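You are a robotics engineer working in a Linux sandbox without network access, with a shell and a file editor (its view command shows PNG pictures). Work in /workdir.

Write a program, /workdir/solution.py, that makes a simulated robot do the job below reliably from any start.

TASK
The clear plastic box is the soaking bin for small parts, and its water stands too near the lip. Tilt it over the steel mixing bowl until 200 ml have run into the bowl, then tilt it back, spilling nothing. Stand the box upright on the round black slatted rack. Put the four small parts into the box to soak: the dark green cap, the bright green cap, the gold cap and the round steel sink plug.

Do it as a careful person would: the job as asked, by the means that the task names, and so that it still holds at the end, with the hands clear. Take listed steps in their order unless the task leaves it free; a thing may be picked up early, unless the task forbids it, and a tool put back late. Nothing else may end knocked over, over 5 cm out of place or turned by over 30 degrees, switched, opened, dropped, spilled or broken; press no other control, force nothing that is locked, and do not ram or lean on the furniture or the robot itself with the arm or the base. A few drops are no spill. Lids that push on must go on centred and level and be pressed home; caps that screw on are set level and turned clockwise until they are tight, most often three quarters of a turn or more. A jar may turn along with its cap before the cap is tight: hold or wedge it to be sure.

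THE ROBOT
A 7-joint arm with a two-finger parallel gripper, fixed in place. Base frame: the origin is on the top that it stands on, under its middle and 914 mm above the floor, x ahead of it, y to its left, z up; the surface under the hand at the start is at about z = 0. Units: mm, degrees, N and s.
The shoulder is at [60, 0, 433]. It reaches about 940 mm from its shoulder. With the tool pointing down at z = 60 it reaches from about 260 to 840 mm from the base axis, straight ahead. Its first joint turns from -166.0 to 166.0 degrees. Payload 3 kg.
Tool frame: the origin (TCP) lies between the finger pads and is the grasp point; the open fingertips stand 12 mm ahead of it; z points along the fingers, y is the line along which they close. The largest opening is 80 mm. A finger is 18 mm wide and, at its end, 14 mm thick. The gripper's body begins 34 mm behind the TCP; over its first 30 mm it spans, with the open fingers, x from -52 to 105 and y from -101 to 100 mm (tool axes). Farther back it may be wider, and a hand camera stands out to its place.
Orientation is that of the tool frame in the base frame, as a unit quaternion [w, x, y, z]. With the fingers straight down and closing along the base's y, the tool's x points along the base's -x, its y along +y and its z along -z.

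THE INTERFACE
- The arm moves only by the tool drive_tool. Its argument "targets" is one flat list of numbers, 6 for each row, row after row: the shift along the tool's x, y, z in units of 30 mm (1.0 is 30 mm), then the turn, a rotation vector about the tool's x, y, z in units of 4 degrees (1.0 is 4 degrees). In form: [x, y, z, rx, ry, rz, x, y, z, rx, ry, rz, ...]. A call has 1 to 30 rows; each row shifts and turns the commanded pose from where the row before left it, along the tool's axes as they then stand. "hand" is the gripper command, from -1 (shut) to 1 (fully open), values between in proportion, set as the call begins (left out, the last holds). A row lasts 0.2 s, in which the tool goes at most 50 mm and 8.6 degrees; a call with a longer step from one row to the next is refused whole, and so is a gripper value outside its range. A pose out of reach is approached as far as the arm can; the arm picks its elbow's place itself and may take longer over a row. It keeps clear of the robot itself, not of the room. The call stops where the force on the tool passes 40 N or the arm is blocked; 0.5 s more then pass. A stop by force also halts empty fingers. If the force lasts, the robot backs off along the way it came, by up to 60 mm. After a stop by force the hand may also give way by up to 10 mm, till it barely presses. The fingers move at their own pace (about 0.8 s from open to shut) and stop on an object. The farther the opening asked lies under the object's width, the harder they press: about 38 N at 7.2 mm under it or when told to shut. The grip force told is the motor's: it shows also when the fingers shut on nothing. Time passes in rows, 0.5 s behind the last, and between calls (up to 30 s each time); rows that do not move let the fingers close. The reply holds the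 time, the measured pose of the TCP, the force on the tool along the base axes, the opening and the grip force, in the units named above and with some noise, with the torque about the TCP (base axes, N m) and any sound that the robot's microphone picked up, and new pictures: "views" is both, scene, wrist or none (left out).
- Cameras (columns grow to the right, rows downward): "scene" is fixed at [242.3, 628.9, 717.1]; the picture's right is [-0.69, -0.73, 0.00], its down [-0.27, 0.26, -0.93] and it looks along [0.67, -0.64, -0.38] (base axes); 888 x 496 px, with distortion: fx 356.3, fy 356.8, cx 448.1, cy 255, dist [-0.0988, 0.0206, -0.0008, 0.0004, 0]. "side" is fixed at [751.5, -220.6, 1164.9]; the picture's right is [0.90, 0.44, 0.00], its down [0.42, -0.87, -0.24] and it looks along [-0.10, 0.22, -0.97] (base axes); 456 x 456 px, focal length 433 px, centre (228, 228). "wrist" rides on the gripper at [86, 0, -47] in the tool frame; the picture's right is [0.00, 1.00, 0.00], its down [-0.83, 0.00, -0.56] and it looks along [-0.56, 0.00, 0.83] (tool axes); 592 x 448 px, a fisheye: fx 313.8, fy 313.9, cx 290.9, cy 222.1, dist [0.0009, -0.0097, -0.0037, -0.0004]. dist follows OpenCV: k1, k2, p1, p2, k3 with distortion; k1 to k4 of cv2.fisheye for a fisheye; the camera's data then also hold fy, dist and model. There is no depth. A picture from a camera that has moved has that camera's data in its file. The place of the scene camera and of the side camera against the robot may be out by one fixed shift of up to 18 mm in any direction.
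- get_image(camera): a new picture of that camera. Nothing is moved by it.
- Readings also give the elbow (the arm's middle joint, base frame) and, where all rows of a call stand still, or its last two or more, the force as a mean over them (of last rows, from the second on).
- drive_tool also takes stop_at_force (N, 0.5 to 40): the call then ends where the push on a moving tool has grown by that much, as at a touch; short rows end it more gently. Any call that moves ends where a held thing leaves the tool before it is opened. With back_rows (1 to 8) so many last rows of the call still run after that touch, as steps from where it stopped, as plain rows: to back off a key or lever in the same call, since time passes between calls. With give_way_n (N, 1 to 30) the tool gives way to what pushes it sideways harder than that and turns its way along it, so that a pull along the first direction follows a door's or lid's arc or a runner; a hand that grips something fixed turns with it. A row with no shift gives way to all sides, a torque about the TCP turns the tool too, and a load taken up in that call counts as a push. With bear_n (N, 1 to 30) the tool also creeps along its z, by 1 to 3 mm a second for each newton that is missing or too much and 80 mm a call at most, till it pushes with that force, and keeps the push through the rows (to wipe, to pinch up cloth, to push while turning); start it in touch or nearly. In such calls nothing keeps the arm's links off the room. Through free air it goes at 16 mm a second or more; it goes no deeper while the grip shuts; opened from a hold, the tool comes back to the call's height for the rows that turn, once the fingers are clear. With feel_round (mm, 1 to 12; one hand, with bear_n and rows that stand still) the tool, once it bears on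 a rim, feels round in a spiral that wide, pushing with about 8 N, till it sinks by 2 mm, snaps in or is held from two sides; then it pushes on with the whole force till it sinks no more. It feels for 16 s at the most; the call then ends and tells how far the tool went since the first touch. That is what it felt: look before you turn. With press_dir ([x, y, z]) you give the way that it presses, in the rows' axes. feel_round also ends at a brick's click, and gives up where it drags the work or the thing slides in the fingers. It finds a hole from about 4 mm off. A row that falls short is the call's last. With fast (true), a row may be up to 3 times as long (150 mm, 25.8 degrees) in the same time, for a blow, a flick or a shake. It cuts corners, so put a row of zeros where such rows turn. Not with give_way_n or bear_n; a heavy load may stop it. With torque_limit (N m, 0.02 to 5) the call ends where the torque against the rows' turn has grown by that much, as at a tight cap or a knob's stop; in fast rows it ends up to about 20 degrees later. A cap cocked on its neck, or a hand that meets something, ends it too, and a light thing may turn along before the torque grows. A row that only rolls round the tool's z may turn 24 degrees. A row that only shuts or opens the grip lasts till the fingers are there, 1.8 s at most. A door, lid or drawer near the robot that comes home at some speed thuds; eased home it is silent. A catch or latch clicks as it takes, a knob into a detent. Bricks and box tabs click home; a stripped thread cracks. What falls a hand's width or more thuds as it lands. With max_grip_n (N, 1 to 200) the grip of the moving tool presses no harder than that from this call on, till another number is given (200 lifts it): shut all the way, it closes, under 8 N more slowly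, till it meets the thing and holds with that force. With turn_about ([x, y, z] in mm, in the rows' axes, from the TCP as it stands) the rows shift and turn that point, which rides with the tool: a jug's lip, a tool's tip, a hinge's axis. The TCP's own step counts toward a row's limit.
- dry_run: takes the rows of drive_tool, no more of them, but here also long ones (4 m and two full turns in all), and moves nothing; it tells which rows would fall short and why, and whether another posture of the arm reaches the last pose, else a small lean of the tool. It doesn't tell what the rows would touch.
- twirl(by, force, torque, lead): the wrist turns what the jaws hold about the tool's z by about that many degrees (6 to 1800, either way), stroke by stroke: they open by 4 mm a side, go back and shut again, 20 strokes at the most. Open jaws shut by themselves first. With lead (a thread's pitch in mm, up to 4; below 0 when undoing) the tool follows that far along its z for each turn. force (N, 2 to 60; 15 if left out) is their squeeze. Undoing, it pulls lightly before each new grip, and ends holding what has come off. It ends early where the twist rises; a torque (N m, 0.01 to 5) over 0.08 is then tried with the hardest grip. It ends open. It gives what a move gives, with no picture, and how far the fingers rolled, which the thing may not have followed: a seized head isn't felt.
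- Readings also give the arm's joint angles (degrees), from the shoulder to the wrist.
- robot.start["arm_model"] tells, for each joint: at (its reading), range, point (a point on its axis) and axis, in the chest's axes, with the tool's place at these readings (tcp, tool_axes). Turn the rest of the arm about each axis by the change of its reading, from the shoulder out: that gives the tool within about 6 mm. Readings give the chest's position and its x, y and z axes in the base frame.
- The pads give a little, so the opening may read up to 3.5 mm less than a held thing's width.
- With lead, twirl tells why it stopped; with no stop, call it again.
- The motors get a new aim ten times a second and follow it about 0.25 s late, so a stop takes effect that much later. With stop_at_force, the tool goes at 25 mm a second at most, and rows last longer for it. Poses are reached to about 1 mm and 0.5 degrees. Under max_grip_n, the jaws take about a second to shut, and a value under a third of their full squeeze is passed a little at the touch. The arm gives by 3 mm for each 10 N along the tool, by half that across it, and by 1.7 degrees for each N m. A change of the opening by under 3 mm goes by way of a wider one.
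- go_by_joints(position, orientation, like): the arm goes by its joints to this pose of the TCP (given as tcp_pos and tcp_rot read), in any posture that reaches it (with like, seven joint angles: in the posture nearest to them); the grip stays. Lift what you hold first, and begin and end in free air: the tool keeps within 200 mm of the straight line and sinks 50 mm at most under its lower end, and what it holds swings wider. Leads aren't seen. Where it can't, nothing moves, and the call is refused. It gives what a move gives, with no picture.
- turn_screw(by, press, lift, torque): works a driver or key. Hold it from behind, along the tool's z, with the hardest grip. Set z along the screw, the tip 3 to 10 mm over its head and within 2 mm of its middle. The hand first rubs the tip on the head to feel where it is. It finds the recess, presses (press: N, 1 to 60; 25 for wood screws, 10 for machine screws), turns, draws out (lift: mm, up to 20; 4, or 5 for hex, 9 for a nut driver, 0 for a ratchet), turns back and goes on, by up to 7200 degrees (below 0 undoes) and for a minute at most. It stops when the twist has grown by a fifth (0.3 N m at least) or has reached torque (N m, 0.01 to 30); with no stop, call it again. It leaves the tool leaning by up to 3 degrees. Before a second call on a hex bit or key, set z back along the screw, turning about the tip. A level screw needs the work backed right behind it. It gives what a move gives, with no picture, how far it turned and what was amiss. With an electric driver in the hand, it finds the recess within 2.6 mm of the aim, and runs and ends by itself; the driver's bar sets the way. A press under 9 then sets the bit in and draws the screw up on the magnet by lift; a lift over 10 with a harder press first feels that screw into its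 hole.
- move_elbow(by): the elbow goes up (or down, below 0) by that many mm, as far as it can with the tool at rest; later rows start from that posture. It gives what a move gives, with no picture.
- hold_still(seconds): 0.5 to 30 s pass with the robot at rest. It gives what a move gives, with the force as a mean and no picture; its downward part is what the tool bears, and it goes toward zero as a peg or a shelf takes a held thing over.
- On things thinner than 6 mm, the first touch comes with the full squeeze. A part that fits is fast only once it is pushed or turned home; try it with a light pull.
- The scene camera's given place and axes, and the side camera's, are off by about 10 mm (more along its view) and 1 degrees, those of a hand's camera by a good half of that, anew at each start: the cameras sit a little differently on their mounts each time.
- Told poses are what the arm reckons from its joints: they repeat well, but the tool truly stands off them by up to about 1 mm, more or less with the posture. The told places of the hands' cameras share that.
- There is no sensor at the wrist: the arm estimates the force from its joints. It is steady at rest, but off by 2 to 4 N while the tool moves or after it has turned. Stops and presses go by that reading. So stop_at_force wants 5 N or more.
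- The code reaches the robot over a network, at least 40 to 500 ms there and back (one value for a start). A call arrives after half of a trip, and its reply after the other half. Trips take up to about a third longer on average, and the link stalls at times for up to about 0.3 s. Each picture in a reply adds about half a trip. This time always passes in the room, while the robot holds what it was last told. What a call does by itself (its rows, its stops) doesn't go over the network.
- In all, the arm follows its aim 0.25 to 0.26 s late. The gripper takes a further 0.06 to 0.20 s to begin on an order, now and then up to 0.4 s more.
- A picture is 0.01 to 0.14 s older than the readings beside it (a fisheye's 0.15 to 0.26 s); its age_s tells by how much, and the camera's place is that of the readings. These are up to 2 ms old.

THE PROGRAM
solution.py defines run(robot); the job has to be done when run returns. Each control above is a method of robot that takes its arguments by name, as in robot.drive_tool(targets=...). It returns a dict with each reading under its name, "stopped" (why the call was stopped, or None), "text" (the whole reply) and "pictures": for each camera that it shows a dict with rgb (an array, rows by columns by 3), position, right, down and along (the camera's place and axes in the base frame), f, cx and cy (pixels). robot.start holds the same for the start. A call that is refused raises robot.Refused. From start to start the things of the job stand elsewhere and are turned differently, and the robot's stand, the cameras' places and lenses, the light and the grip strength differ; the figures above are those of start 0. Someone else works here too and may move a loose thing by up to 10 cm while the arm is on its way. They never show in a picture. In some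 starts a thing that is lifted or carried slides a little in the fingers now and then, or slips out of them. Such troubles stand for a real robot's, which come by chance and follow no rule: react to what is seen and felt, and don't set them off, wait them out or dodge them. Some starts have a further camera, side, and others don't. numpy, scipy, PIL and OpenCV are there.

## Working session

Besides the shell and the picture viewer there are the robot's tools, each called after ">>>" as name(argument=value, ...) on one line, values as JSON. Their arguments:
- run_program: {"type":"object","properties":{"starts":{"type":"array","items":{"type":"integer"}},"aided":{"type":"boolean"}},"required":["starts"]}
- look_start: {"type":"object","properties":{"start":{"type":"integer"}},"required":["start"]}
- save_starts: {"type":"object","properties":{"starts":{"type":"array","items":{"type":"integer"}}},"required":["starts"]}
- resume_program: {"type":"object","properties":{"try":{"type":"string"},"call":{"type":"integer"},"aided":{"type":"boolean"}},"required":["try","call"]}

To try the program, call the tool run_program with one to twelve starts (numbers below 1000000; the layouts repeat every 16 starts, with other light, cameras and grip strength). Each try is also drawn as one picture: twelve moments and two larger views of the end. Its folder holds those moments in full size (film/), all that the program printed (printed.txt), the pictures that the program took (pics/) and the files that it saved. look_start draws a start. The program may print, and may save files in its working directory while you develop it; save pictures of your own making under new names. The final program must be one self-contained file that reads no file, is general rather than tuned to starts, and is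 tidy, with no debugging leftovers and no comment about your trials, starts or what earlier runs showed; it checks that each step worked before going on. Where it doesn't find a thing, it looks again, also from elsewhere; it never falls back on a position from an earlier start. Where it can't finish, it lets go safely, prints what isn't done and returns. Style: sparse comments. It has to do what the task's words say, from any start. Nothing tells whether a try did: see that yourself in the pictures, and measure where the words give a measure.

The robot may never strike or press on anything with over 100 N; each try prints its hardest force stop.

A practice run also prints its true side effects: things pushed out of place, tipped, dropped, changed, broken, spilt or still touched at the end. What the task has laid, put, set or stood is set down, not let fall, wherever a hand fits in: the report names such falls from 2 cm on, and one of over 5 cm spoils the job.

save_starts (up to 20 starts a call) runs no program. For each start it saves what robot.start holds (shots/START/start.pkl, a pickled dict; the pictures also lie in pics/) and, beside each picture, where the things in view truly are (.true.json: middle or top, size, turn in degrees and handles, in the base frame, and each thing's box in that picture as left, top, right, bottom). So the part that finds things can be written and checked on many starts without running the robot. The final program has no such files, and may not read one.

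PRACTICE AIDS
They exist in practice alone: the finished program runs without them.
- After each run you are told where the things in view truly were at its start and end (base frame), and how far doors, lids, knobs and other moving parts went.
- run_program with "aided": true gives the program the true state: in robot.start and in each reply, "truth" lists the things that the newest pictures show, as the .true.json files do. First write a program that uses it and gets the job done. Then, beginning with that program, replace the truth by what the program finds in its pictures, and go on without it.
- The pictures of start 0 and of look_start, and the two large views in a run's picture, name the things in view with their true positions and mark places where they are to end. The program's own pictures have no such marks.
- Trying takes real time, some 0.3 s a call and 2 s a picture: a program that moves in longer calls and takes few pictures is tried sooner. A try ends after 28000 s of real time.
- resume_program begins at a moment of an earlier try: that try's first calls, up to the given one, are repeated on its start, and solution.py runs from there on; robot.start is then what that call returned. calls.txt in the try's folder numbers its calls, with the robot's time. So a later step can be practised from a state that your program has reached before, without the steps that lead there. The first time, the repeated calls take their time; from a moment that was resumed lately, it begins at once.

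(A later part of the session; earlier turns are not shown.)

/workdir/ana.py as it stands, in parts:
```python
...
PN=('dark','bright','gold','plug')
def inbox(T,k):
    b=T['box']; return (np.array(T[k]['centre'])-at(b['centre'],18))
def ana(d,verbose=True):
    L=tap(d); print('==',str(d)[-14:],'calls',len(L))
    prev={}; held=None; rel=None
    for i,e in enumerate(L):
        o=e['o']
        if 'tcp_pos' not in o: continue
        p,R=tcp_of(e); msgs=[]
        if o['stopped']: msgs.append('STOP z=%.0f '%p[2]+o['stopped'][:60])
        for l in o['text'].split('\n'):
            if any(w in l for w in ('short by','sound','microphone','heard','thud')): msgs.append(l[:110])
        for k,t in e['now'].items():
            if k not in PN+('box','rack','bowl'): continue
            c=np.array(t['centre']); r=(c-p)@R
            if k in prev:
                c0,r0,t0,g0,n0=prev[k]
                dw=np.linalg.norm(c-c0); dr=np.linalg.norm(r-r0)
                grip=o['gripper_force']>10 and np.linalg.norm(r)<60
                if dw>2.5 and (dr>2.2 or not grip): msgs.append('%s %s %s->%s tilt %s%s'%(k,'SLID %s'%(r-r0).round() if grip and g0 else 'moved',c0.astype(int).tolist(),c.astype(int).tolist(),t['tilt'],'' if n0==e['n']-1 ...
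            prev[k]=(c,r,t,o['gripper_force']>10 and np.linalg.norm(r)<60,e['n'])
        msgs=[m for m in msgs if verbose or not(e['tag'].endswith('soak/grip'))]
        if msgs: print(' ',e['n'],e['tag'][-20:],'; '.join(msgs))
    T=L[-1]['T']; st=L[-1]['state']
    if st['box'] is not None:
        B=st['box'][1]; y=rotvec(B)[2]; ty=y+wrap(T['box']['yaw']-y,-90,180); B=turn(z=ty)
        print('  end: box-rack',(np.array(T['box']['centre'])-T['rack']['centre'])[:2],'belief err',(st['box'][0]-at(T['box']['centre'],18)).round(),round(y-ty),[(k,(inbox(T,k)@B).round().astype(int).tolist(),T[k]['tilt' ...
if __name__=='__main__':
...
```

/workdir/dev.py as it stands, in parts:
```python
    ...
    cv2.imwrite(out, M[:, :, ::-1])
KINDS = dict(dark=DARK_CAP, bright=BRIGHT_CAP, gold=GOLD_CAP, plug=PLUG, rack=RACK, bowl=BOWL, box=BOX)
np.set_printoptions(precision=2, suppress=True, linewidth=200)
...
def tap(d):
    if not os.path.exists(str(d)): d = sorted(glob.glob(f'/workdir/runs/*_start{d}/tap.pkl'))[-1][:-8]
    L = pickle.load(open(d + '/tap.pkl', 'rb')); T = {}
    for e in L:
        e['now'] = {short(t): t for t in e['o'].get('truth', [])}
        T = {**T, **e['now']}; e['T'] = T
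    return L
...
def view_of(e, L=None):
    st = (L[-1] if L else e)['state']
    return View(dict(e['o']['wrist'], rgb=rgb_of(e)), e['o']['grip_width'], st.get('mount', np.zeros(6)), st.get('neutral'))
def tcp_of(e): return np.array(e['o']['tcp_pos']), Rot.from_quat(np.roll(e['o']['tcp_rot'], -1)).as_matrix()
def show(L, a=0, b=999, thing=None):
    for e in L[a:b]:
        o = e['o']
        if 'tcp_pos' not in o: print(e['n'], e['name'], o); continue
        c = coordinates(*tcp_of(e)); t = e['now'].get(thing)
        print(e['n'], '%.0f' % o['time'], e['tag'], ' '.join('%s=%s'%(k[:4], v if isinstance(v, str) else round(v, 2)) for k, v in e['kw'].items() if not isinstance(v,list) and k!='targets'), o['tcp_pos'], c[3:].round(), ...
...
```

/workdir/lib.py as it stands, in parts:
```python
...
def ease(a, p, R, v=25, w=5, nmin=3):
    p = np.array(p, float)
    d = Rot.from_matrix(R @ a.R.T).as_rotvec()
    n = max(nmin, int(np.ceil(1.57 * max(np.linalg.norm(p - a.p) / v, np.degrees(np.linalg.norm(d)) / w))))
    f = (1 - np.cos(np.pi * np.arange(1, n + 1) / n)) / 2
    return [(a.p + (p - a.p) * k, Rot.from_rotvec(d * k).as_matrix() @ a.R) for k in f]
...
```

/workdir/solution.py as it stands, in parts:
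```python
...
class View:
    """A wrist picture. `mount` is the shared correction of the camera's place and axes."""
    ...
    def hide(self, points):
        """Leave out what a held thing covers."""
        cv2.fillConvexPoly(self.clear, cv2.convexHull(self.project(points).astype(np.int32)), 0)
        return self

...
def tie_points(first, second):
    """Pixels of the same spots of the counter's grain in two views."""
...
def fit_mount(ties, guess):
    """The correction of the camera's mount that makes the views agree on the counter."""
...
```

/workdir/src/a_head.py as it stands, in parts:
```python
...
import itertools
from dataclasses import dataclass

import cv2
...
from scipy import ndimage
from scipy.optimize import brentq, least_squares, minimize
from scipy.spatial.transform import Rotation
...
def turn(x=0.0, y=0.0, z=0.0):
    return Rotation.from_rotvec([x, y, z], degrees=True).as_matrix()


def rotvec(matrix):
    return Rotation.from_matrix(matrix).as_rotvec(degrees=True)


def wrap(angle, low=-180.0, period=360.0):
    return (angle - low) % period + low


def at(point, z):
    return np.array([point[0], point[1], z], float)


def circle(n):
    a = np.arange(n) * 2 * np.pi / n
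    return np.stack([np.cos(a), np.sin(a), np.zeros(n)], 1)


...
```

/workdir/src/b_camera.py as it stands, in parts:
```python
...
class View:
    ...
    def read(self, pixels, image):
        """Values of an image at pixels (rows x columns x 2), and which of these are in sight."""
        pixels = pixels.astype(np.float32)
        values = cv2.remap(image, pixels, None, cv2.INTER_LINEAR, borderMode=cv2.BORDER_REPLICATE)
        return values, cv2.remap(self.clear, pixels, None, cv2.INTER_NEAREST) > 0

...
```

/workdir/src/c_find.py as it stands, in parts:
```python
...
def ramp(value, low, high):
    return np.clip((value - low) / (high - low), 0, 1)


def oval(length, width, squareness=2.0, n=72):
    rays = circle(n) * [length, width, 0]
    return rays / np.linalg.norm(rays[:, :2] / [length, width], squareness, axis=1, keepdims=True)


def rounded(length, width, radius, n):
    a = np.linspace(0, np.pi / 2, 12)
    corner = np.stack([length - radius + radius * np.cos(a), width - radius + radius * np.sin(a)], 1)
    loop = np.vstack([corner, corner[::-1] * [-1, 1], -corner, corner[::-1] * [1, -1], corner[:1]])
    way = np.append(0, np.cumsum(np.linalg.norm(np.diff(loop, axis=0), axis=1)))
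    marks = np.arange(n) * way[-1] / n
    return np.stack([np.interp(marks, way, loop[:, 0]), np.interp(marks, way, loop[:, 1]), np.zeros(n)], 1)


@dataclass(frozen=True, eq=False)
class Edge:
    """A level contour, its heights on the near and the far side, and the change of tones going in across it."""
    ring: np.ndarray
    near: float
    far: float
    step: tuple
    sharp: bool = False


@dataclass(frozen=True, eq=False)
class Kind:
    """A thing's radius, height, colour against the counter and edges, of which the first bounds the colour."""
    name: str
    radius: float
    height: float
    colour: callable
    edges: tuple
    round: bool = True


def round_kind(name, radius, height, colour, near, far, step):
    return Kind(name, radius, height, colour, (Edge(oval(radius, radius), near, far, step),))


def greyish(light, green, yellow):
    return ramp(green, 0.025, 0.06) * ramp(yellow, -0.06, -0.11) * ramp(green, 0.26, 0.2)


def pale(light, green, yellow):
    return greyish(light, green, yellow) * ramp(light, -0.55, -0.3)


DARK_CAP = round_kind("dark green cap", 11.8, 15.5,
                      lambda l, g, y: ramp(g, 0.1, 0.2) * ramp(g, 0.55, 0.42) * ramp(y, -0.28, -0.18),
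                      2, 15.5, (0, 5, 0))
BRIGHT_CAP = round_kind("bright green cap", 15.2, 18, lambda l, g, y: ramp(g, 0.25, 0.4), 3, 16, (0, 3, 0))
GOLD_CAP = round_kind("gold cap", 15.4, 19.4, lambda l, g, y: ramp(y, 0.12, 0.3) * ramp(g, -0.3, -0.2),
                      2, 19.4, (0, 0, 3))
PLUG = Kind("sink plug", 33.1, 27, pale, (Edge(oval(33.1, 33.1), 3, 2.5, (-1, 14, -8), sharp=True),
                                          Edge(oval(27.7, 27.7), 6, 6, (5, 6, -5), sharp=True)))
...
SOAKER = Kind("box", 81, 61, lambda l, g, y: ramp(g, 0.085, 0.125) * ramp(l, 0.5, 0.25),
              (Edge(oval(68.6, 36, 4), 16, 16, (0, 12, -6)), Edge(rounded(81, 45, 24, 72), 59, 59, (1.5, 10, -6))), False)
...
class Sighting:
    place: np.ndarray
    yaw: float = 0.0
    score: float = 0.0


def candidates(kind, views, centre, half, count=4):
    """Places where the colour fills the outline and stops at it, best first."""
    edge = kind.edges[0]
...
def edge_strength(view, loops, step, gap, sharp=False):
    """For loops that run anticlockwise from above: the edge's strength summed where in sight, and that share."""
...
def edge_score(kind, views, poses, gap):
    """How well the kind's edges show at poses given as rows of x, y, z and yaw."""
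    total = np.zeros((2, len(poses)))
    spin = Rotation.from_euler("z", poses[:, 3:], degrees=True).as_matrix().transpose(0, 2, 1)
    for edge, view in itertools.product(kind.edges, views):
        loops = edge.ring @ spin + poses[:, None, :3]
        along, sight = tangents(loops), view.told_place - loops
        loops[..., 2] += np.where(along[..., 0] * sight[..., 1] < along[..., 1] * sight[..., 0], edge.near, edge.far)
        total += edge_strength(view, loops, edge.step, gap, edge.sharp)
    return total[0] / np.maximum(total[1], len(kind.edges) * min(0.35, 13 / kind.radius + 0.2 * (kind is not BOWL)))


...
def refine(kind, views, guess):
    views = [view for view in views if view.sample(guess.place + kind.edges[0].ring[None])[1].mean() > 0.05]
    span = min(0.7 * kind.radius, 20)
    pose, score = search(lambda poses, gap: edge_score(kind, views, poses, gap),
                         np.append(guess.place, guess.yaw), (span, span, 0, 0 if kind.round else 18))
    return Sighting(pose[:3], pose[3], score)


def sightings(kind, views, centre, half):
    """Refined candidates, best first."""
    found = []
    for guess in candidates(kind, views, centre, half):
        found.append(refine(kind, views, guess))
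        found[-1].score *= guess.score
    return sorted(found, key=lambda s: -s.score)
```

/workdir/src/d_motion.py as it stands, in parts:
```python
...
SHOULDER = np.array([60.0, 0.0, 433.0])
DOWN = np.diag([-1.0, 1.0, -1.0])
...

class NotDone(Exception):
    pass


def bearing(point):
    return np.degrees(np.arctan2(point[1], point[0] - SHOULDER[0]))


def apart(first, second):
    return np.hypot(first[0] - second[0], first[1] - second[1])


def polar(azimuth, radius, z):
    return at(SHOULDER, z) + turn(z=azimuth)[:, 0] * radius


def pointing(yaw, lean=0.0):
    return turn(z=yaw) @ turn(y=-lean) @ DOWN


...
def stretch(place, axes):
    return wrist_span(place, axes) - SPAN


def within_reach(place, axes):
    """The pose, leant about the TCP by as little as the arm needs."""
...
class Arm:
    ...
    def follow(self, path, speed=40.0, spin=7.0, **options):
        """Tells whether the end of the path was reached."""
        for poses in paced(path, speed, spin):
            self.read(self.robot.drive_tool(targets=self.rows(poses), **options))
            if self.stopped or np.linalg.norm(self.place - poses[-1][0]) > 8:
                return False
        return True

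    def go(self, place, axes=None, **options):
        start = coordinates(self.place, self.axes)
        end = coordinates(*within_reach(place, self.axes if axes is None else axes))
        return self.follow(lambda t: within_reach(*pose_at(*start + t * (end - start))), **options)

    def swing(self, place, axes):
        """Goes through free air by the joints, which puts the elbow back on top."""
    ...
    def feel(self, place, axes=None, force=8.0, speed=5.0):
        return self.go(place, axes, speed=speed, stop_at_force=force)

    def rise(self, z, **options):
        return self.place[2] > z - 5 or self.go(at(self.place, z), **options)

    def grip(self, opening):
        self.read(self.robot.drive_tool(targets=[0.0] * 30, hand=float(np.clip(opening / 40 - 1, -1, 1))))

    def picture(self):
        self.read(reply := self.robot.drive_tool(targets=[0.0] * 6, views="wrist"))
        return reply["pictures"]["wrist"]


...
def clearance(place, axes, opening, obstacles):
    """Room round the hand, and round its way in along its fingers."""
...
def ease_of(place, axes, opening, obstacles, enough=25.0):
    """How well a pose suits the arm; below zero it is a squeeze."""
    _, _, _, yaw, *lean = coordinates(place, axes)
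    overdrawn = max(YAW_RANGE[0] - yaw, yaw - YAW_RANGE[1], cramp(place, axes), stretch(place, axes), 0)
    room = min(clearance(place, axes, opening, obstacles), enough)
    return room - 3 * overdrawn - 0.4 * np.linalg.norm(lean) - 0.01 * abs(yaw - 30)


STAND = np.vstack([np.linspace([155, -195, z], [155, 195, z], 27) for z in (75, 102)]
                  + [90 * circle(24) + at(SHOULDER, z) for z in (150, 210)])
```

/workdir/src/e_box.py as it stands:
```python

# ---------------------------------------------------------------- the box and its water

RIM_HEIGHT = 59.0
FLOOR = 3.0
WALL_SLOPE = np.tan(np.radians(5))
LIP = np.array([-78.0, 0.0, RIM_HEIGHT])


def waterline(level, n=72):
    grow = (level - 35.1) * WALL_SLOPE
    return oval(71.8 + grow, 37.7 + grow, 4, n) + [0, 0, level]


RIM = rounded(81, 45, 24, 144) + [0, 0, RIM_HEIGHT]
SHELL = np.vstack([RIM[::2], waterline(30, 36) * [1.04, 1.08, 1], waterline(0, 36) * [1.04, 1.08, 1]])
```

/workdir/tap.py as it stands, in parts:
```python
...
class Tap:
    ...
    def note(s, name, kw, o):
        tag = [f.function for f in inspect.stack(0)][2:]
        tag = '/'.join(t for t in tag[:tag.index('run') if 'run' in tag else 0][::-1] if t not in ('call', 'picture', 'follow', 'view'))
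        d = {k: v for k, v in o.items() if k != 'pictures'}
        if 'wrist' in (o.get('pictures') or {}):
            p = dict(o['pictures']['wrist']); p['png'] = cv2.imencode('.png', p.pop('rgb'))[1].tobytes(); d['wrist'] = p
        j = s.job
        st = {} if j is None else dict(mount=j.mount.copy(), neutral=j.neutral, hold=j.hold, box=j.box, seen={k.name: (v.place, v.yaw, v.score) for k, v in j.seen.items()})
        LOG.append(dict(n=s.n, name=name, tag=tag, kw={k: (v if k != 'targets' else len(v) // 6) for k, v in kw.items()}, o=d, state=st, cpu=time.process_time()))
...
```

```bash
cd /workdir && python3 - <<'E'
p='src/e_box.py'; s=open(p).read()
s=s[:s.index('RIM_HEIGHT')]+'''FLOOR = 4.0
RIM_HEIGHT = 59.0
FULL = 35.1                     # the water's level at first
LIP = np.array([-78.0, 0.0, RIM_HEIGHT])


def inner_half_sizes(z):
    return np.interp(z, [FLOOR, 16, FULL, 61], [66, 68.6, 71.8, 74.2]), 37.7 + 0.088 * (z - FULL)


def waterline(level, n=72):
    return oval(*inner_half_sizes(level), 4, n) + [0, 0, level]


def water_below(x, z, tilt=0.0):
    """Millilitres that the box holds below a level surface through this point of its long section."""
    xs, zs = np.meshgrid(np.arange(-74.9, 75, 0.2), np.arange(FLOOR + 0.1, 61, 0.2))
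    length, width = inner_half_sizes(zs)
    breadth = 2 * width * np.maximum(1 - (xs / length) ** 4, 0) ** 0.25
    height = (xs - x) * np.sin(np.radians(tilt)) + (zs - z) * np.cos(np.radians(tilt))
    return (breadth * ramp(height, 0.1, -0.1)).sum() * 0.04 / 1000


def poured_at(level):
    return water_below(0, FULL) - water_below(0, level)


def tilt_for(millilitres):
    return brentq(lambda tilt: water_below(0, FULL) - water_below(-74.2, 60.5, tilt) - millilitres, 10, 80, xtol=0.05)


'''+s[s.index('RIM = rounded'):]
open(p,'w').write(s)
E
cat > t.py <<'E'
from dev import *
print(water_below(0,FULL),[round(tilt_for(v),1) for v in (190,200,203)],[round(poured_at(l)) for l in (13,14,15,16)])
levels=np.arange(8,40,.2); loops=np.array([waterline(l,144) for l in levels])
for d in sorted(glob.glob('runs/01[02]*')):
    L=tap(d); out=[]
    for e in L:
        if 'wrist' in e['o'] and e['state'].get('hold') is not None and e['now'].get('box',{}).get('tilt',0)<3 and e['o']['tcp_pos'][2]>170:
            p,R=tcp_of(e); h=e['state']['hold']; v=view_of(e,L)
            a,b=edge_strength(v,p+R@h[0]+loops@(R@h[1]).T,(0,15,-3),2.0); S=a/b; i=np.argmax(S)
            out.append('%.1f (%.2f/%.2f)'%(levels[i],S[i],S[np.abs(levels-levels[i])>4].max()))
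    print(d[-3:],*out)
E
python3 t.py
```

```text
289.5897522034463 [41.7, 44.0, 44.8] [211, 202, 192, 183]
128 35.4 (0.60/0.24) 36.0 (0.48/0.15) 14.2 (0.58/0.11) 14.4 (0.62/0.16)
129 35.2 (0.44/0.12) 35.6 (0.38/0.12) 13.8 (0.55/0.12) 13.8 (0.53/0.09)
131 36.4 (0.72/0.01) 34.8 (0.35/-0.01) 13.0 (0.29/0.07) 12.6 (0.31/0.01)
133 36.2 (0.66/0.23) 36.0 (0.60/0.21) 14.0 (0.48/0.11) 14.0 (0.56/0.10)
135 35.6 (0.64/0.20) 34.8 (0.41/0.14) 12.8 (0.45/0.05) 12.8 (0.52/0.09)
137 35.2 (0.54/0.25) 35.4 (0.44/0.20) 14.0 (0.54/0.18) 14.2 (0.54/0.12)
142 35.8 (0.66/0.22) 35.4 (0.56/0.24) 13.0 (0.50/0.09) 12.6 (0.66/0.13)
143 35.8 (0.58/0.16) 35.4 (0.41/0.16) 14.2 (0.54/0.08) 13.6 (0.58/0.15)
144 36.4 (0.40/0.22) 36.2 (0.41/0.19) 14.0 (0.39/0.02) 14.2 (0.41/0.07)
145 36.2 (0.46/0.13) 36.0 (0.41/0.11) 14.4 (0.28/-0.03) 14.6 (0.53/0.05)
146 36.0 (0.66/0.25) 35.8 (0.52/0.14) 14.0 (0.46/0.13) 15.0 (0.44/0.09)
147 35.8 (0.69/0.13) 35.2 (0.57/0.21) 14.4 (0.49/0.13) 15.0 (0.58/0.13)
148 35.8 (0.53/0.11) 36.2 (0.44/0.18) 15.4 (0.49/0.10) 15.2 (0.56/0.23)
149 36.4 (0.54/0.08) 36.6 (0.46/0.10) 15.6 (0.39/0.05) 15.6 (0.46/0.08)
150 36.0 (0.49/0.12) 35.2 (0.50/0.13) 13.8 (0.47/0.07) 14.0 (0.61/0.14)
151 36.2 (0.66/0.24) 36.0 (0.44/0.15) 14.4 (0.48/0.05) 14.4 (0.42/0.03)
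152 34.6 (0.60/0.17) 34.8 (0.28/0.13) 15.2 (0.45/0.05) 15.2 (0.55/0.09)
153 35.4 (0.57/0.33) 35.4 (0.46/0.16) 14.0 (0.42/0.00) 14.6 (0.43/0.01)
154 37.2 (0.30/0.05) 35.8 (0.31/0.02) 15.0 (0.40/0.12) 15.6 (0.32/0.12)
155 35.8 (0.52/0.18) 35.6 (0.48/0.17) 13.6 (0.51/0.15) 14.0 (0.57/0.10)
```

```bash
cd /workdir && cp src/f_job.py /tmp/f_job_old.py && python3 - <<'E'
p='src/c_find.py'; s=open(p).read()
a=s.index('@dataclass(frozen=True, eq=False)\nclass Kind'); b=s.index('@dataclass\nclass Sighting')
s=s[:a]+'''@dataclass(frozen=True, eq=False)
class Kind:
    """A thing's size, its colour against the counter, its edges and the least score that they may have."""
    name: str
    radius: float
    height: float
    colour: callable
    edges: tuple
    least: float = 0.15
    round: bool = True


def cap(name, radius, height, colour, step):
    return Kind(name, radius, height, colour, (Edge(oval(radius, radius), 2.5, height - 0.5, step),))


def greyish(light, green, yellow):
    return ramp(green, 0.025, 0.06) * ramp(yellow, -0.06, -0.11) * ramp(green, 0.26, 0.2)


def pale(light, green, yellow):
    return greyish(light, green, yellow) * ramp(light, -0.55, -0.3)


DARK_CAP = cap("dark green cap", 11.8, 16,
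               lambda l, g, y: ramp(g, 0.1, 0.2) * ramp(g, 0.55, 0.42) * ramp(y, -0.28, -0.18), (0, 5, 0))
BRIGHT_CAP = cap("bright green cap", 15.2, 17, lambda l, g, y: ramp(g, 0.25, 0.4), (0, 3, 0))
GOLD_CAP = cap("gold cap", 15.4, 20, lambda l, g, y: ramp(y, 0.12, 0.3) * ramp(g, -0.3, -0.2), (0, 0, 3))
PLUG = Kind("sink plug", 33.1, 27, pale, (Edge(oval(33.1, 33.1), 3, 2.5, (-1, 14, -8), sharp=True),
                                          Edge(oval(27.7, 27.7), 6, 6, (5, 6, -5), sharp=True)), 0.22)
PARTS = (DARK_CAP, BRIGHT_CAP, GOLD_CAP, PLUG)
RACK = Kind("rack", 89.7, 18, lambda l, g, y: ramp(l, -0.25, -0.55) * ramp(y, 0.1, 0.02),
            (Edge(oval(89.7, 89.7), 11.5, 16, (-1.5, 3, -3)),), 0.35)
BOWL = Kind("mixing bowl", 129.8, 124, greyish, (Edge(oval(129.8, 129.8), 124, 123, (0, 7, -7)),), 0.4)
FULL_BOX = Kind("box", 81, 61, lambda l, g, y: pale(l, g, y) * ramp(g, 0.02, 0.11) * ramp(l, 0.5, 0.25),
                (Edge(oval(71.8, 37.7, 4), 35.1, 35.1, (-1.5, 12, -6)),), 0.55, round=False)
RACKED_BOX = Kind("box on the rack", 81, 61, lambda l, g, y: ramp(g, 0.085, 0.125) * ramp(l, 0.5, 0.25),
                  (Edge(oval(68.6, 36, 4), 16, 16, (0, 12, -6)), Edge(rounded(81, 45, 24), 59, 59, (1.5, 10, -6))),
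                  0.38, round=False)

# How the parts show against the water; of the plug only the knob stands out.
WET = {DARK_CAP: cap("wet cap", 11.8, 16, lambda l, g, y: ramp(g, 0.15, 0.2) * ramp(g, 0.5, 0.4), (0, 10, 5)),
       BRIGHT_CAP: BRIGHT_CAP,
       GOLD_CAP: GOLD_CAP,
       PLUG: Kind("knob", 10, 27, lambda l, g, y: ramp(g, 0.125, 0.075) * ramp(y, 0.12, 0.02),
                  (Edge(oval(10, 10), 18, 25, (-1, -15, 10)),))}


'''+s[b:]
s=s.replace('def rounded(length, width, radius, n):','def rounded(length, width, radius, n=72):')
s=s.replace('''    score: float = 0.0
''','''    score: float = 0.0

    def pose(self):
        return self.place, turn(z=self.yaw)
''')
s=s.replace("len(kind.edges) * min(0.35, 13 / kind.radius + 0.2 * (kind is not BOWL)))","len(kind.edges) * (0.1 if kind is BOWL else 0.35))")
s=s[:s.index('def sightings')]+'''def sightings(kind, views, centre, half):
    """Candidates whose edges bear them out, best first."""
    found = []
    for guess in candidates(kind, views, centre, half):
        refined = refine(kind, views, guess)
        if refined.score >= kind.least:
            found.append(Sighting(refined.place, refined.yaw, refined.score * guess.score))
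    return sorted(found, key=lambda s: -s.score)

'''
open(p,'w').write(s)
p='src/e_box.py'; s=open(p).read()
s=s[:s.index('RIM = rounded')]+'''def level_in(view, place, axes):
    """The water's level in the box at this pose, or None if it does not show."""
    levels = np.arange(FLOOR + 3, FULL + 5, 0.2)
    loops = place + np.array([waterline(level, 144) for level in levels]) @ axes.T
    strength, share = edge_strength(view, loops, (0, 15, -3), 2.0)
    scores = strength / np.maximum(share, 0.2)
    return levels[np.argmax(scores)] + 0.6 if scores.max() > 0.2 else None


def in_box(point, box):
    return (np.abs((point - box[0]) @ box[1])[:2] < inner_half_sizes(RIM_HEIGHT)).all()


RIM = rounded(81, 45, 24, 144) + [0, 0, RIM_HEIGHT]
MOUTH = waterline(RIM_HEIGHT, 144) * [1, 0.97, 1]
SHELL = np.vstack([RIM[::2], waterline(30, 36) * [1.04, 1.08, 1], waterline(0, 36) * [1.08, 1.08, 1]])

'''
open(p,'w').write(s)
E
cat > src/f_job.py <<'E'

# ---------------------------------------------------------------- the job

POUR_ML = 200.0
TRAVEL = 175.0                  # height of the TCP between things
CARRY = 150.0                   # height of the box's foot on its way
PINCH = np.array([0.0, 39.5, 46.5]), turn(x=-5) @ DOWN      # the tool on the box's long wall, in the box's frame
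WORKSPACE = np.array([550.0, 100.0, 0.0]), 650.0            # middle and half width


@dataclass(frozen=True)
class Handling:
    """A part's width and height where it is gripped, its spot in the box and the hand's yaw against the box."""
    width: float
    height: float
    spot: tuple
    yaw: float = 90.0


HANDLING = {DARK_CAP: Handling(24, 20, (-45, 1), 0), BRIGHT_CAP: Handling(31, 21, (-21, -17)),
            GOLD_CAP: Handling(32, 22, (-19, 17)), PLUG: Handling(20, 26, (29.5, 0))}


def hand_on(box):
    """The tool's pose that holds the box at this pose."""
    return box[0] + box[1] @ PINCH[0], box[1] @ PINCH[1]


def pour_pose(lip, yaw, tilt, lift=0.0):
    axes = turn(z=yaw) @ turn(y=-tilt)
    below = ((SHELL - LIP) @ axes.T)[:, 2].min()
    return hand_on((at(lip, BOWL.height + 17 + lift - below) - axes @ LIP, axes))


def pour_plan(bowl):
    """The lip's place over the bowl, as near its middle as the arm reaches, and the box's yaw."""
    azimuth, radius = bearing(bowl), apart(bowl, SHOULDER)
    for short in range(10, 101, 3):
        lip = polar(azimuth, radius - short, 0) + turn(z=azimuth)[:, 1] * 15
        if all(stretch(*pour_pose(lip, azimuth + 80, tilt)) < -3 for tilt in (0, 25, 50)):
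            return lip, azimuth + 80
    raise NotDone("the mixing bowl is out of reach")


class Job:
    def __init__(self, robot):
        self.arm = Arm(robot)
        self.mount = np.zeros(6)
        self.ties = []
        self.neutral = None
        self.seen = {}
        self.held = None
        self.home = None        # the tool's pose where it took what it holds

    # ---- moving

    def check(self, arrived):
        if self.held and self.arm.opening < (1 if self.held is FULL_BOX else 8):
            kind, self.held = self.held, None
            self.seen[kind] = Sighting(at(self.arm.place, 0))
            raise Slipped(f"the {kind.name} slipped out of the fingers")
        if not arrived:
            raise NotDone(f"the arm was held up ({self.arm.stopped or 'out of reach'})")

    def move(self, place, axes=None, **options):
        if self.held is FULL_BOX:
            options = dict(speed=28, spin=5) | options
        self.check(self.arm.go(place, axes, **options))

    def travel(self, place, axes):
        if self.held is FULL_BOX:
            self.check(self.arm.rise(CARRY + PINCH[0][2] - 10, speed=20))
            self.move(place, axes)
        else:
            self.check(self.arm.rise(TRAVEL))
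            self.check(self.arm.swing(place, axes))

    def held_box(self):
        axes = self.arm.axes @ PINCH[1].T
        return self.arm.place - axes @ PINCH[0], axes

    def let_go(self, by):
        self.arm.grip(self.arm.opening + by)
        self.held = None
        self.move(self.arm.place + [0, 0, 50], speed=12)
        self.check(self.arm.rise(TRAVEL))

    # ---- looking

    def view(self, past_box=True):
        view = View(self.arm.picture(), self.arm.opening, self.mount, self.neutral)
        if past_box and self.held is FULL_BOX:
            place, axes = self.held_box()
            view.hide(place + SHELL @ axes.T)
        return view

    def calibrate(self, pairs):
        self.ties += [tie_points(*pair) for pair in pairs]
        self.mount[:] = fit_mount(self.ties, self.mount)

    def survey(self, azimuths=(-40, 0, 40), radius=480, z=430):
        views = []
        for azimuth in azimuths if bearing(self.arm.place) < 0 else azimuths[::-1]:
            self.travel(polar(azimuth, radius, z), pointing(azimuth, -15))
            views.append(self.view())
        return views

    def look_at(self, place, z, side=0):
        """A view of this place with the TCP at height z; each side gives another."""
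        azimuth, radius = bearing(place), apart(place, SHOULDER)
        if self.held is FULL_BOX:
            spins = [turn(z=azimuth + yaw) for yaw in (90, 45, 135, 0, -45, -85)]
            poses = [hand_on((at(place, z - 50) - spin @ [30, 170, 0], spin)) for spin in spins]
            poses = [pose for pose in poses if stretch(*pose) < -3 and apart(pose[0], SHOULDER) > 300]
            if not poses:
                raise NotDone("there is nowhere to look from")
            self.travel(*poses[side % len(poses)])
        else:
            stand = np.clip(radius - 30, 330, 700)
            lean = np.clip(np.degrees(np.arctan2(radius - stand + 86, z + 47)) - 20, -20, 0)
            yaw = (0, 100, -70, 50, 150)[side % 5]
            self.travel(polar(azimuth, stand, z), turn(z=azimuth) @ turn(y=-lean) @ pointing(yaw))
        return self.view()

    def spot(self, kind, views, near, half, sure=0.3):
        """Notes and returns the best sighting in these views, if there is a good one."""
        for found in sightings(kind, views, at(near, RACK.height * (kind is RACKED_BOX)), half):
            if kind in PARTS and apart(found.place, self.seen[BOWL].place) < 110:
                continue
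            if found.score >= sure:
                if kind in PARTS and apart(found.place, self.seen[RACK].place) < RACK.radius:
                    found.place[2] = RACK.height
                found.yaw = wrap(found.yaw, self.seen.get(kind, found).yaw - 90, 180)
                self.seen[kind] = found
                return found

    def guesses(self, kind):
        if kind in self.seen:
            yield self.seen[kind].place
        if self.held is FULL_BOX:
            for shift in 80 * circle(3):
                yield self.seen[kind].place + shift
        else:
            for where in ((-40, 0, 40), 480, 430), ((-55, -20, 20, 60), 600, 380), ((-70, -25, 25, 70), 340, 380):
                yield from (found.place for found in sightings(kind, self.survey(*where), *WORKSPACE)[:3])

    def find(self, kind, side=0):
        """Looks where the thing was, then further afield; what is doubtful from one side must show from two."""
        for count, guess in enumerate(self.guesses(kind)):
            views = []
            for sure in (0.3, 0.08 + 0.3 * kind.least):
                views.append(self.look_at(guess, 340 if kind is BOWL else 260, side + 2 * count + len(views)))
                if found := self.spot(kind, views, guess, 170, sure):
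                    for other in PARTS:
                        if other is not kind and other in self.seen:
                            self.spot(other, views, self.seen[other].place, 110)
                    return found
        raise NotDone(f"the {kind.name} was not found")

    def confirm(self, kind):
        """Whether a new view shows the thing about where it was; its place is then brought up to date."""
        found = refine(kind, [self.view()], self.seen[kind])
        if found.score >= kind.least:
            self.seen[kind] = found
        return found.score >= kind.least

    def meet(self, kind, go):
        """Goes to a thing until it is seen to be still there."""
        steady = False
        for side in range(5):
            before = self.seen[kind].place
            go()
            if steady or self.confirm(kind) and apart(self.seen[kind].place, before) < 12:
                return
            steady = apart(self.find(kind, side).place, before) < 8
        raise NotDone(f"the {kind.name} does not stay in place")

    def close_in(self, kind, pose, opening, distances):
        """Brings the open fingers round a thing, looking again on the way. Tells whether they got there."""
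        place, axes = pose()
        self.travel(at(place - 160 * axes[:, 2], place[2] + 160), axes)
        for distance in distances:
            self.move(place - distance * axes[:, 2], axes, hand=opening / 40 - 1)
            if not self.confirm(kind):
                break
            place, axes = pose()
        else:
            self.move(place - 35 * axes[:, 2], axes)
            if self.arm.feel(place, axes):
                return True
        self.move(place - 140 * axes[:, 2], axes, speed=25)
        return False

    def get_bearings(self):
        start = View(self.arm.robot.start["pictures"]["wrist"], self.arm.opening, self.mount)
        views = self.survey()
        self.neutral = np.median([view.neutral for view in views], axis=0)
        self.calibrate([(start, view) for view in views] + list(zip(views, views[1:])))
        for kind in (FULL_BOX, BOWL, RACK, *PARTS):
            for found in sightings(kind, [start] + views, *WORKSPACE)[:1]:
                self.seen[kind] = found
        for kind in BOWL, RACK, FULL_BOX:
            self.find(kind)
        place = self.seen[FULL_BOX].place
        close = [self.look_at(place, 190, side) for side in (0, 1)]
        nearest = min(views, key=lambda view: apart(view.told_place, place))
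        self.calibrate([close, (close[0], nearest), (close[1], nearest)])
        self.spot(FULL_BOX, close, place, 170)

    def obstacles(self, but=(), box=None):
        points = [STAND]
        for kind, found in self.seen.items():
            if kind.round and kind not in but:
                ring = circle(int(kind.radius / 2) + 8)
                rings = {BOWL: [(131, 126), (115, 70)], PLUG: [(34, 8), (10, 28)]}.get(kind)
                points += [found.place + radius * ring + [0, 0, z]
                           for radius, z in rings or [(kind.radius + 1, kind.height + 2)]]
        if box:
            points.append(box[0] + SHELL @ box[1].T + [0, 0, 2])
        return np.vstack(points)

    # ---- the box

    def take_box(self):
        for attempt in range(6):
            found = self.find(FULL_BOX, attempt) if attempt else self.seen[FULL_BOX]
            sides = [Sighting(found.place, found.yaw + flip) for flip in (0, 180)]
            self.seen[FULL_BOX] = max(sides, key=lambda side: ease_of(*hand_on(side.pose()), 36, self.obstacles()))
            if not self.close_in(FULL_BOX, lambda: hand_on(self.seen[FULL_BOX].pose()), 36, (105, 40)):
                continue
            self.arm.grip(0)
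            if not 1 < self.arm.opening < 6:
                self.let_go(30)
                continue
            self.held, self.home = FULL_BOX, (self.arm.place, self.arm.axes)
            try:
                return self.move(self.arm.place + [0, 0, CARRY], speed=20)
            except Slipped:
                pass
        raise NotDone("the box could not be picked up")

    def tilt(self, plan, start, end):
        """Turns the box about its lip, slowly where water runs."""
        stages = [(start, end)] if end < start else [(start, 15), (15, 32), (32, end)]
        for a, b in stages:
            spin = 0.6 if 15 <= a < b else 2
            self.check(self.arm.follow(lambda t: pour_pose(*plan, a + t * (b - a)), spin=spin))

    def pour(self):
        self.meet(BOWL, lambda: self.travel(*pour_pose(*pour_plan(self.seen[BOWL].place), 0, lift=40)))
        plan = pour_plan(self.seen[BOWL].place)
        self.move(*pour_pose(*plan, 0))
        tilt = tilt_for(POUR_ML)
        for _ in range(3):
            self.tilt(plan, 0, tilt)
            self.arm.wait(6)
            self.tilt(plan, tilt, 0)
            self.arm.wait(2)
            level = level_in(self.view(past_box=False), *self.held_box())
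            if level is None or poured_at(level) > POUR_ML - 18:
                return
            tilt += min(tilt_for(POUR_ML) - tilt_for(max(poured_at(level), 50)), 10)
        raise NotDone(f"only about {poured_at(level):.0f} ml were poured")

    def stand_plan(self):
        """The box's pose on the rack that leaves the most room for the rest of the job."""
        rack = self.seen[RACK].place
        near = [kind for kind in PARTS if kind in self.seen and apart(self.seen[kind].place, rack) < 240]

        def room(box):
            eases = [ease_of(*hand_on(box), 30, self.obstacles([RACK]))]
            eases += [self.drop_pose(kind, box)[0] for kind in PARTS]
            eases += [self.pick_pose(kind, box)[0] for kind in near]
            return min(eases) + 0.1 * sum(eases)

        azimuth, radius = bearing(rack), apart(rack, SHOULDER)
        place = polar(azimuth, np.clip(235, radius, radius + 15), RACK.height)
        return max(((place, turn(z=azimuth + yaw)) for yaw in range(-105, 200, 15)), key=room)

    def hover_over_rack(self):
        place, axes = hand_on(self.stand_plan())
        self.travel(place + [0, 0, CARRY - 40], axes)
        self.move(place + [0, 0, 35], axes, speed=20)

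    def stand_box(self):
        for attempt in range(4):
            self.find(RACK, attempt)
            self.meet(RACK, self.hover_over_rack)
            place = at(self.arm.place, RACK.height + PINCH[0][2])
            if self.arm.feel(place + [0, 0, 14]):
                self.arm.feel(place - [0, 0, 6], force=5, speed=1)
            self.check(True)
            foot, axes = self.held_box()
            if self.arm.stopped and foot[2] < RACK.height + 16:
                del self.seen[FULL_BOX]
                self.seen[RACKED_BOX] = Sighting(at(foot, RACK.height), rotvec(axes)[2])
                self.let_go(23)
                if not self.confirm(RACKED_BOX):
                    self.find(RACKED_BOX)
                return
        raise NotDone("the box found no footing on the rack")

    # ---- the parts

    def pick_pose(self, kind, box, shunned=()):
        """The roomiest way to a part, unlike those that have failed, and its ease."""
        handling = HANDLING[kind]
        place = self.seen[kind].place + [0, 0, handling.height]
        obstacles = self.obstacles([kind, RACK] if self.seen[kind].place[2] else [kind], box)
        obstacles = np.vstack([obstacles[np.linalg.norm(obstacles - place, axis=1) < 260], STAND[:1]])
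        poses = [within_reach(place, pointing(bearing(place) + yaw, lean))
                 for yaw in range(-105, 200, 15) for lean in (0, -10, 10, -20, 20, -30, 30)]
        eases = [ease_of(*pose, handling.width + 24, obstacles)
                 - sum(10 * (pose[1][:, 1] @ axes[:, 1]) ** 2 for axes in shunned) for pose in poses]
        return max(zip(eases, poses), key=lambda option: option[0])

    def drop_pose(self, kind, box, below=None):
        """As deep in the box as the opening hand fits, and its ease. `below` is the part in the tool's frame."""
        handling = HANDLING[kind]
        below = np.array([0, 0, handling.height - kind.height / 2]) if below is None else below
        rim = box[0] + np.vstack([RIM, MOUTH]) @ box[1].T + [0, 0, 2]
        spot = box[0] + box[1] @ [*handling.spot, 0]
        obstacles = self.obstacles([RACK, *PARTS])
        options = []
        for yaw in rotvec(box[1])[2] + handling.yaw + np.array([0, 180]):
            axes = within_reach(spot + [0, 0, 45], pointing(yaw))[1]
            for z in range(int(FLOOR + handling.height + 2), 76):
                place = at(spot - axes @ below, spot[2] + z)
                if clearance(place, axes, handling.width + 12, rim) > 2:
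                    break
            options.append((ease_of(place, axes, 0, obstacles) - 0.5 * (z - 45), (place, axes)))
        return max(options, key=lambda option: option[0])

    def pick(self, kind, shunned):
        """Tells whether the part is in the fingers."""
        handling = HANDLING[kind]
        axes = self.pick_pose(kind, self.seen[RACKED_BOX].pose(), shunned)[1][1]
        opening = handling.width + 24
        if self.close_in(kind, lambda: (self.seen[kind].place + [0, 0, handling.height], axes), opening, (130, 50)):
            self.arm.grip(0)
            if 10 < self.arm.opening < handling.width + 8:
                self.held, self.home = kind, (self.arm.place, axes)
                self.move(self.arm.place - 150 * axes[:, 2], speed=25)
                return True
            self.let_go(20)
        shunned.append(axes)
        return False

    def put_in(self, kind):
        below = [0, 0, kind.height / 2 - HANDLING[kind].height] @ self.home[1]

        def pose(z=None):
            box = self.seen[RACKED_BOX].pose()
            place, axes = self.drop_pose(kind, box, below)[1]
            return place if z is None else at(place - 0.4 * HANDLING[kind].spot[1] * box[1][:, 1], z), axes

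        for _ in range(3):
            self.meet(RACKED_BOX, lambda: self.travel(*pose(TRAVEL)))
            self.move(*pose(TRAVEL))
            self.move(*pose(118))
            self.arm.feel(*pose(), force=6)
            self.check(True)
            if not self.arm.stopped or self.arm.place[2] < RACK.height + RIM_HEIGHT + 8:
                return self.let_go(5)
        raise NotDone(f"the {kind.name} would not go into the box")

    def soaks(self, kind, view):
        box = self.seen[RACKED_BOX].pose()
        return any(found.score > 0.12 and in_box(found.place, box)
                   for found in sightings(WET[kind], [view], box[0] + [0, 0, FLOOR], 75))

    def seen_soaking(self, kind):
        place = self.seen[RACKED_BOX].place
        return any(self.soaks(kind, self.look_at(place, 200, side)) for side in range(3))

    def soak(self, kind):
        shunned = []
        for attempt in range(10):
            if in_box(self.find(kind, attempt).place, self.seen[RACKED_BOX].pose()):
                break
            try:
                if not self.pick(kind, shunned):
                    continue
                self.put_in(kind)
                if self.soaks(kind, self.view()) or self.seen_soaking(kind):
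                    break
            except Slipped:
                if apart(self.arm.place, self.seen[RACKED_BOX].place) < 130 and self.seen_soaking(kind):
                    break
        else:
            raise NotDone(f"the {kind.name} could not be picked up")
        del self.seen[kind]

    # ---- all in order

    def give_back(self):
        """Sets down what is held where it was taken, and leaves the hand clear."""
        if self.held:
            place, axes = self.home
            self.travel(place + [0, 0, CARRY], axes)
            self.move(place + [0, 0, 40], axes, speed=20)
            self.arm.feel(place - [0, 0, 1], axes, force=5, speed=2)
            self.let_go(20)
        self.arm.rise(TRAVEL + 50)

    def attempt(self, steps, what):
        try:
            for step in steps:
                step()
            return True
        except (NotDone, self.arm.robot.Refused) as why:
            print(f"Not done: {what}, as {why}.")
        with suppress(NotDone, self.arm.robot.Refused):
            self.give_back()
        return False

    def run(self):
        if not (self.attempt([self.get_bearings, self.take_box, self.pour], "the pour and all after it")
                and self.attempt([self.stand_box], "standing the box on the rack and filling it")):
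            return
        for kind in PARTS:
            self.attempt([partial(self.soak, kind)], f"soaking the {kind.name}")
        self.attempt([self.last_look], "the last check")

    def last_look(self):
        self.meet(RACKED_BOX, lambda: None)
        if apart(self.seen[RACKED_BOX].place, self.seen[RACK].place) > 40:
            raise NotDone("the box no longer stands on the middle of the rack")
        self.give_back()


def run(robot):
    Job(robot).run()
E
python3 - <<'E'
p='/workdir/src/a_head.py'; s=open(p).read()
s=s.replace("from dataclasses import dataclass\n","from contextlib import suppress\nfrom dataclasses import dataclass\nfrom functools import partial\n").replace(", least_squares, minimize",", least_squares")
open(p,'w').write(s)
p='/workdir/src/d_motion.py'; s=open(p).read()
s=s.replace("class NotDone(Exception):\n    pass\n","class NotDone(Exception):\n    pass\n\n\nclass Slipped(NotDone):\n    pass\n")
s=s.replace("    def picture(self):","    def wait(self, seconds):\n        self.read(self.robot.hold_still(seconds=seconds))\n\n    def picture(self):")
open(p,'w').write(s)
p='/workdir/tap.py'; s=open(p).read()
s=s.replace("hold=j.hold, box=j.box,","held=j.held and j.held.name, hold=(-PINCH[0] @ PINCH[1], PINCH[1].T) if j.held is FULL_BOX else None, box=j.seen[RACKED_BOX].pose() if RACKED_BOX in j.seen else None,")
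s=s.replace("'follow', 'view'))","'follow', 'view', 'attempt', '<lambda>', '<genexpr>', '<listcomp>'))")
open(p,'w').write(s)
p='/workdir/dev.py'; s=open(p).read()
s=s.replace("KINDS = dict(","from scipy.optimize import minimize\nBOX = FULL_BOX; SOAKER = RACKED_BOX\nKINDS = dict(")
open(p,'w').write(s)
p='/workdir/ana.py'; s=open(p).read()
s=s.replace("if k not in PN+('box','rack','bowl'): continue","if k not in PN+('box','rack','bowl'): continue\n            if k in PN and 'put_in/let_go' in e['tag'] and not verbose: prev.pop(k,0); continue").replace("np.linalg.norm(r)<60","np.linalg.norm(r)<60 and e['state'].get('held')").replace("dw>2.5 and (dr>2.2","dw>2.5 and (dr>2.6")
s=s.replace("if o['stopped']:","if o['stopped'] and not('stand_box/feel' in e['tag'] and 63<p[2]<66.5):").replace("o['stopped'][:60]","o['stopped'][15:45]")
s=s.replace("msgs=[m for m in msgs if verbose or not(e['tag'].endswith('soak/grip'))]","if e['tag'].endswith('put_in/let_go/grip'): rels.append(round(p[2]-18))")
s=s.replace("rel=None","rels=[]").replace("print('  end: box-rack'","print('  z',rels,'box-rack'").replace("'belief err'","'err'").replace("(k,(inbox(T,k)@B).round().astype(int).tolist(),T[k]['tilt'],int(T[k]['foot_top_z'][0]-18))","((inbox(T,k)@B).round().astype(int).tolist(),T[k]['tilt'])")
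open(p,'w').write(s)
E
cd /workdir; sh mk.sh; python3 -m pyflakes solution.py; python3 ev.py plug | cut -c1-200
```

```text
plug 156 0.23s each
  z<100 n29 err [0.9 1.9 3.1] yaw 0.0 fill [0.45 0.58] edge [0.25 0.29] prod [0.16 0.17] false [0.05 0.07] fedge 0.27
  z<200 n55 err [1.2 2.5 7.2] yaw 0.0 fill [0.52 0.6 ] edge [0.37 0.44] prod [0.23 0.29] false [0.14 0.16] fedge 0.34
  z<400 n72 err [1.9 2.7 3.9] yaw 0.0 fill [0.54 0.59] edge [0.43 0.53] prod [0.24 0.32] false [0.18 0.23] fedge 0.38
  worst [(145, 14, 7.2, 0.23), (129, 14, 6.1, 0.3), (131, 137, 3.9, 0.37), (145, 10, 3.8, 0.36)] low [(142, 125, 0.16), (137, 125, 0.16), (152, 60, 0.16)] false [(144, 12, 0.23), (145, 128, 0.21), (15
python3.13: No module named pyflakes
```

>>> run_program(starts=[161,164,166], aided=true)

```text
start 161: the program ran to its end; ended at 333 s after 131 calls; force stops 0; side effects: none; picture: runs/019_start161/film.png
truly, at the start (base frame, mm): food box middle [488.0, 259.0, 30.0], turned -49.0 degrees; steel mixing bowl middle [735.0, 576.0, 63.0], turned -128.0 degrees; trivet middle [341.0, 119.0, 9.0], turned -145.0 degrees; green bottle cap middle [474.0, 474.0, 8.0], turned -135.0 degrees; plug middle [544.0, 422.0, 14.0], turned -153.0 degrees; lid middle [311.0, 325.0, 10.0], turned -135.0 degrees; lid middle [233.0, 262.0, 9.0], turned -135.0 degrees; kataifi pastry strip middle [751.0, -86.0, 126.0]; kataifi pastry strip middle [749.0, -83.0, 114.0]; kataifi pastry strip middle [784.0, -54.0, 128.0]; kataifi pastry strip middle [787.0, -63.0, 117.0]; butcher block board middle [711.0, -18.0, 19.0], turned -135.0 degrees; clear plastic bag middle [786.0, -60.0, 88.0]; kataifi pastry strip middle [822.0, -30.0, 126.0]; kataifi pastry strip middle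 [821.0, -30.0, 114.0]; kataifi pastry bundle middle [785.0, -56.0, 74.0]
truly, at the end (base frame, mm): food box middle [343.0, 117.0, 48.0], turned 23.0 degrees; steel mixing bowl middle [735.0, 576.0, 63.0], turned -128.0 degrees; trivet middle [341.0, 119.0, 9.0], turned -145.0 degrees; green bottle cap middle [384.0, 133.0, 30.0], turned 139.0 degrees; plug middle [315.0, 106.0, 46.0], turned -105.0 degrees; lid middle [361.0, 106.0, 32.0], turned -95.0 degrees; lid middle [355.0, 141.0, 31.0], turned 136.0 degrees; white enamel bowl middle [240.0, -134.0, 39.0], turned -135.0 degrees; peeled shrimp middle [409.0, -280.0, 13.0]; peeled shrimp middle [370.0, -291.0, 19.0]

start 164: the program ran to its end; ended at 332 s after 130 calls; force stops 0; side effects: none; picture: runs/019_start164/film.png
truly, at the start (base frame, mm): food box middle [607.0, -184.0, 30.0], turned -98.0 degrees; steel mixing bowl middle [878.0, -116.0, 63.0], turned -89.0 degrees; trivet middle [356.0, -157.0, 9.0], turned -89.0 degrees; green bottle cap middle [620.0, 0.0, 8.0], turned 180.0 degrees; plug middle [362.0, 101.0, 14.0], turned -12.0 degrees; lid middle [400.0, 10.0, 10.0], turned 180.0 degrees; lid middle [300.0, 20.0, 9.0], turned 180.0 degrees
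truly, at the end (base frame, mm): food box middle [356.0, -155.0, 48.0], turned -178.0 degrees; steel mixing bowl middle [878.0, -116.0, 63.0], turned -89.0 degrees; trivet middle [356.0, -157.0, 9.0], turned -89.0 degrees; green bottle cap middle [312.0, -155.0, 30.0], turned 153.0 degrees; plug middle [384.0, -154.0, 36.0], turned 43.0 degrees; lid middle [336.0, -139.0, 32.0], turned -30.0 degrees; lid middle [335.0, -173.0, 31.0], turned 90.0 degrees; butcher block board middle [440.0, -515.0, 19.0], turned 180.0 degrees; white enamel bowl middle [25.0, -265.0, 39.0], turned 180.0 degrees; kataifi pastry strip middle [420.0, -592.0, 126.0]; kataifi pastry strip middle [421.0, -589.0, 114.0]

start 166: the program ran to its end; ended at 289 s after 129 calls; force stops 0; side effects: none; picture: runs/019_start166/film.png
truly, at the start (base frame, mm): food box middle [630.0, -128.0, 30.0], turned -48.0 degrees; steel mixing bowl middle [884.0, -95.0, 63.0], turned -5.0 degrees; trivet middle [310.0, -170.0, 9.0], turned 88.0 degrees; green bottle cap middle [620.0, 0.0, 8.0], turned -180.0 degrees; plug middle [484.0, 77.0, 14.0], turned 27.0 degrees; lid middle [400.0, 10.0, 10.0], turned -180.0 degrees; lid middle [300.0, 20.0, 9.0], turned -180.0 degrees
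truly, at the end (base frame, mm): food box middle [305.0, -157.0, 48.0], turned -168.0 degrees; steel mixing bowl middle [884.0, -95.0, 63.0], turned -5.0 degrees; trivet middle [310.0, -170.0, 9.0], turned 88.0 degrees; green bottle cap middle [260.0, -163.0, 30.0], turned 165.0 degrees; plug middle [335.0, -150.0, 36.0], turned -92.0 degrees; lid middle [284.0, -144.0, 32.0], turned -170.0 degrees; lid middle [288.0, -177.0, 31.0], turned 96.0 degrees; white enamel bowl middle [25.0, -265.0, 39.0], turned -180.0 degrees; butcher block board middle [440.0, -515.0, 19.0], turned 180.0 degrees
```

```bash
cd /workdir && python3 ana.py q runs/019_start* 2>&1 | cut -c1-220; python3 - <<'E' | cut -c1-180
from dev import *
L=tap(161); show(L,len(L)-11,len(L)-2,'plug')
print('cpu',[round(b['cpu']-a['cpu'],1) for a,b in zip(L,L[1:]) if b['cpu']-a['cpu']>1.0], round(L[-1]['cpu']))
E
```

```text
== s/019_start161 calls 132
  125 soak/put_in/feel/go STOP z=68 13: the force on the tool chan
  z [75, 42, 40, 50] box-rack [ 2. -2.] err [-1. -0.  0.] 0 [([-44, 1, 12], 0), ([-20, -17, 13], 0), ([-12, 17, 14], 0), ([30, -1, 28], 20)]
== s/019_start164 calls 131
  74 ick/close_in/move/go plug moved [362, 101, 14]->[353, 50, 14] tilt 0
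  z [75, 42, 40, 32] box-rack [0. 2.] err [-1.  1.  0.] 1 [([-44, 2, 12], 0), ([-22, -17, 13], 0), ([-19, 17, 14], 0), ([28, 0, 18], 0)]
== s/019_start166 calls 130
  43 stand_box/feel/go STOP z=67 16: the force on the tool chan
  44 tand_box/let_go/grip box moved [310, -168, 50]->[308, -159, 48] tilt 0
  45 d_box/let_go/move/go box moved [308, -159, 48]->[305, -157, 48] tilt 0
  z [75, 42, 41, 33] box-rack [-5. 13.] err [-2. -0.  0.] 0 [([-45, 3, 12], 0), ([-21, -16, 13], 0), ([-18, 17, 14], 0), ([31, 1, 18], 0)]
121 312 soak/put_in/meet/travel/swing  [314.8, 104.1, 174.9] [91.  0.  9.] w 19.7 F -2.8  ([313.0, 103.0, 162.0], -96.0, 9, [142.0, 183.0])
122 313 soak/put_in/meet/confirm view=wrist [315.1, 104.4, 174.9] [91.  0.  9.] w 19.7 F -1.6  ([313.0, 103.0, 162.0], -96.0, 9, [142.0, 183.0])
123 315 soak/put_in/move/go  [314.8, 105.4, 175.1] [91. -0.  9.] w 19.7 F -1.2  ([313.0, 104.0, 162.0], -96.0, 9, [142.0, 182.0])
124 317 soak/put_in/move/go  [314.4, 105.3, 118.1] [91.  0.  3.] w 19.7 F -1.6  ([314.0, 104.0, 105.0], -95.0, 3, [90.0, 121.0])
125 321 soak/put_in/feel/go stop=6 [315.7, 105.5, 68.3] [91. -0.  1.] w 19.4 F -0.1 13: the force on the tool changed b ([316.0, 104.0, 56.0], -101.0, 1, [42.0, 70.0])
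126 323 soak/put_in/let_go/grip hand=-0.39 [315.5, 105.4, 68.4] [91. -0.  1.] w 24.5 F 0.5  ([315.0, 106.0, 46.0], -105.0, 20, [19.0, 72.0])
127 326 soak/put_in/let_go/move/go  [315.8, 105.0, 118.5] [91. -0.  3.] w 24.5 F -0.3  ([315.0, 106.0, 46.0], -105.0, 20, [19.0, 72.0])
128 328 soak/put_in/let_go/rise/go  [315.3, 104.7, 174.7] [91.  0.  9.] w 24.5 F 0.6  ([315.0, 106.0, 46.0], -105.0, 20, [19.0, 72.0])
129 329 soak view=wrist [315.4, 104.8, 174.7] [91.  0.  9.] w 24.5 F -0.3  ([315.0, 106.0, 46.0], -105.0, 20, [19.0, 72.0])
cpu [12.5, 2.2, 10.9] 38
```

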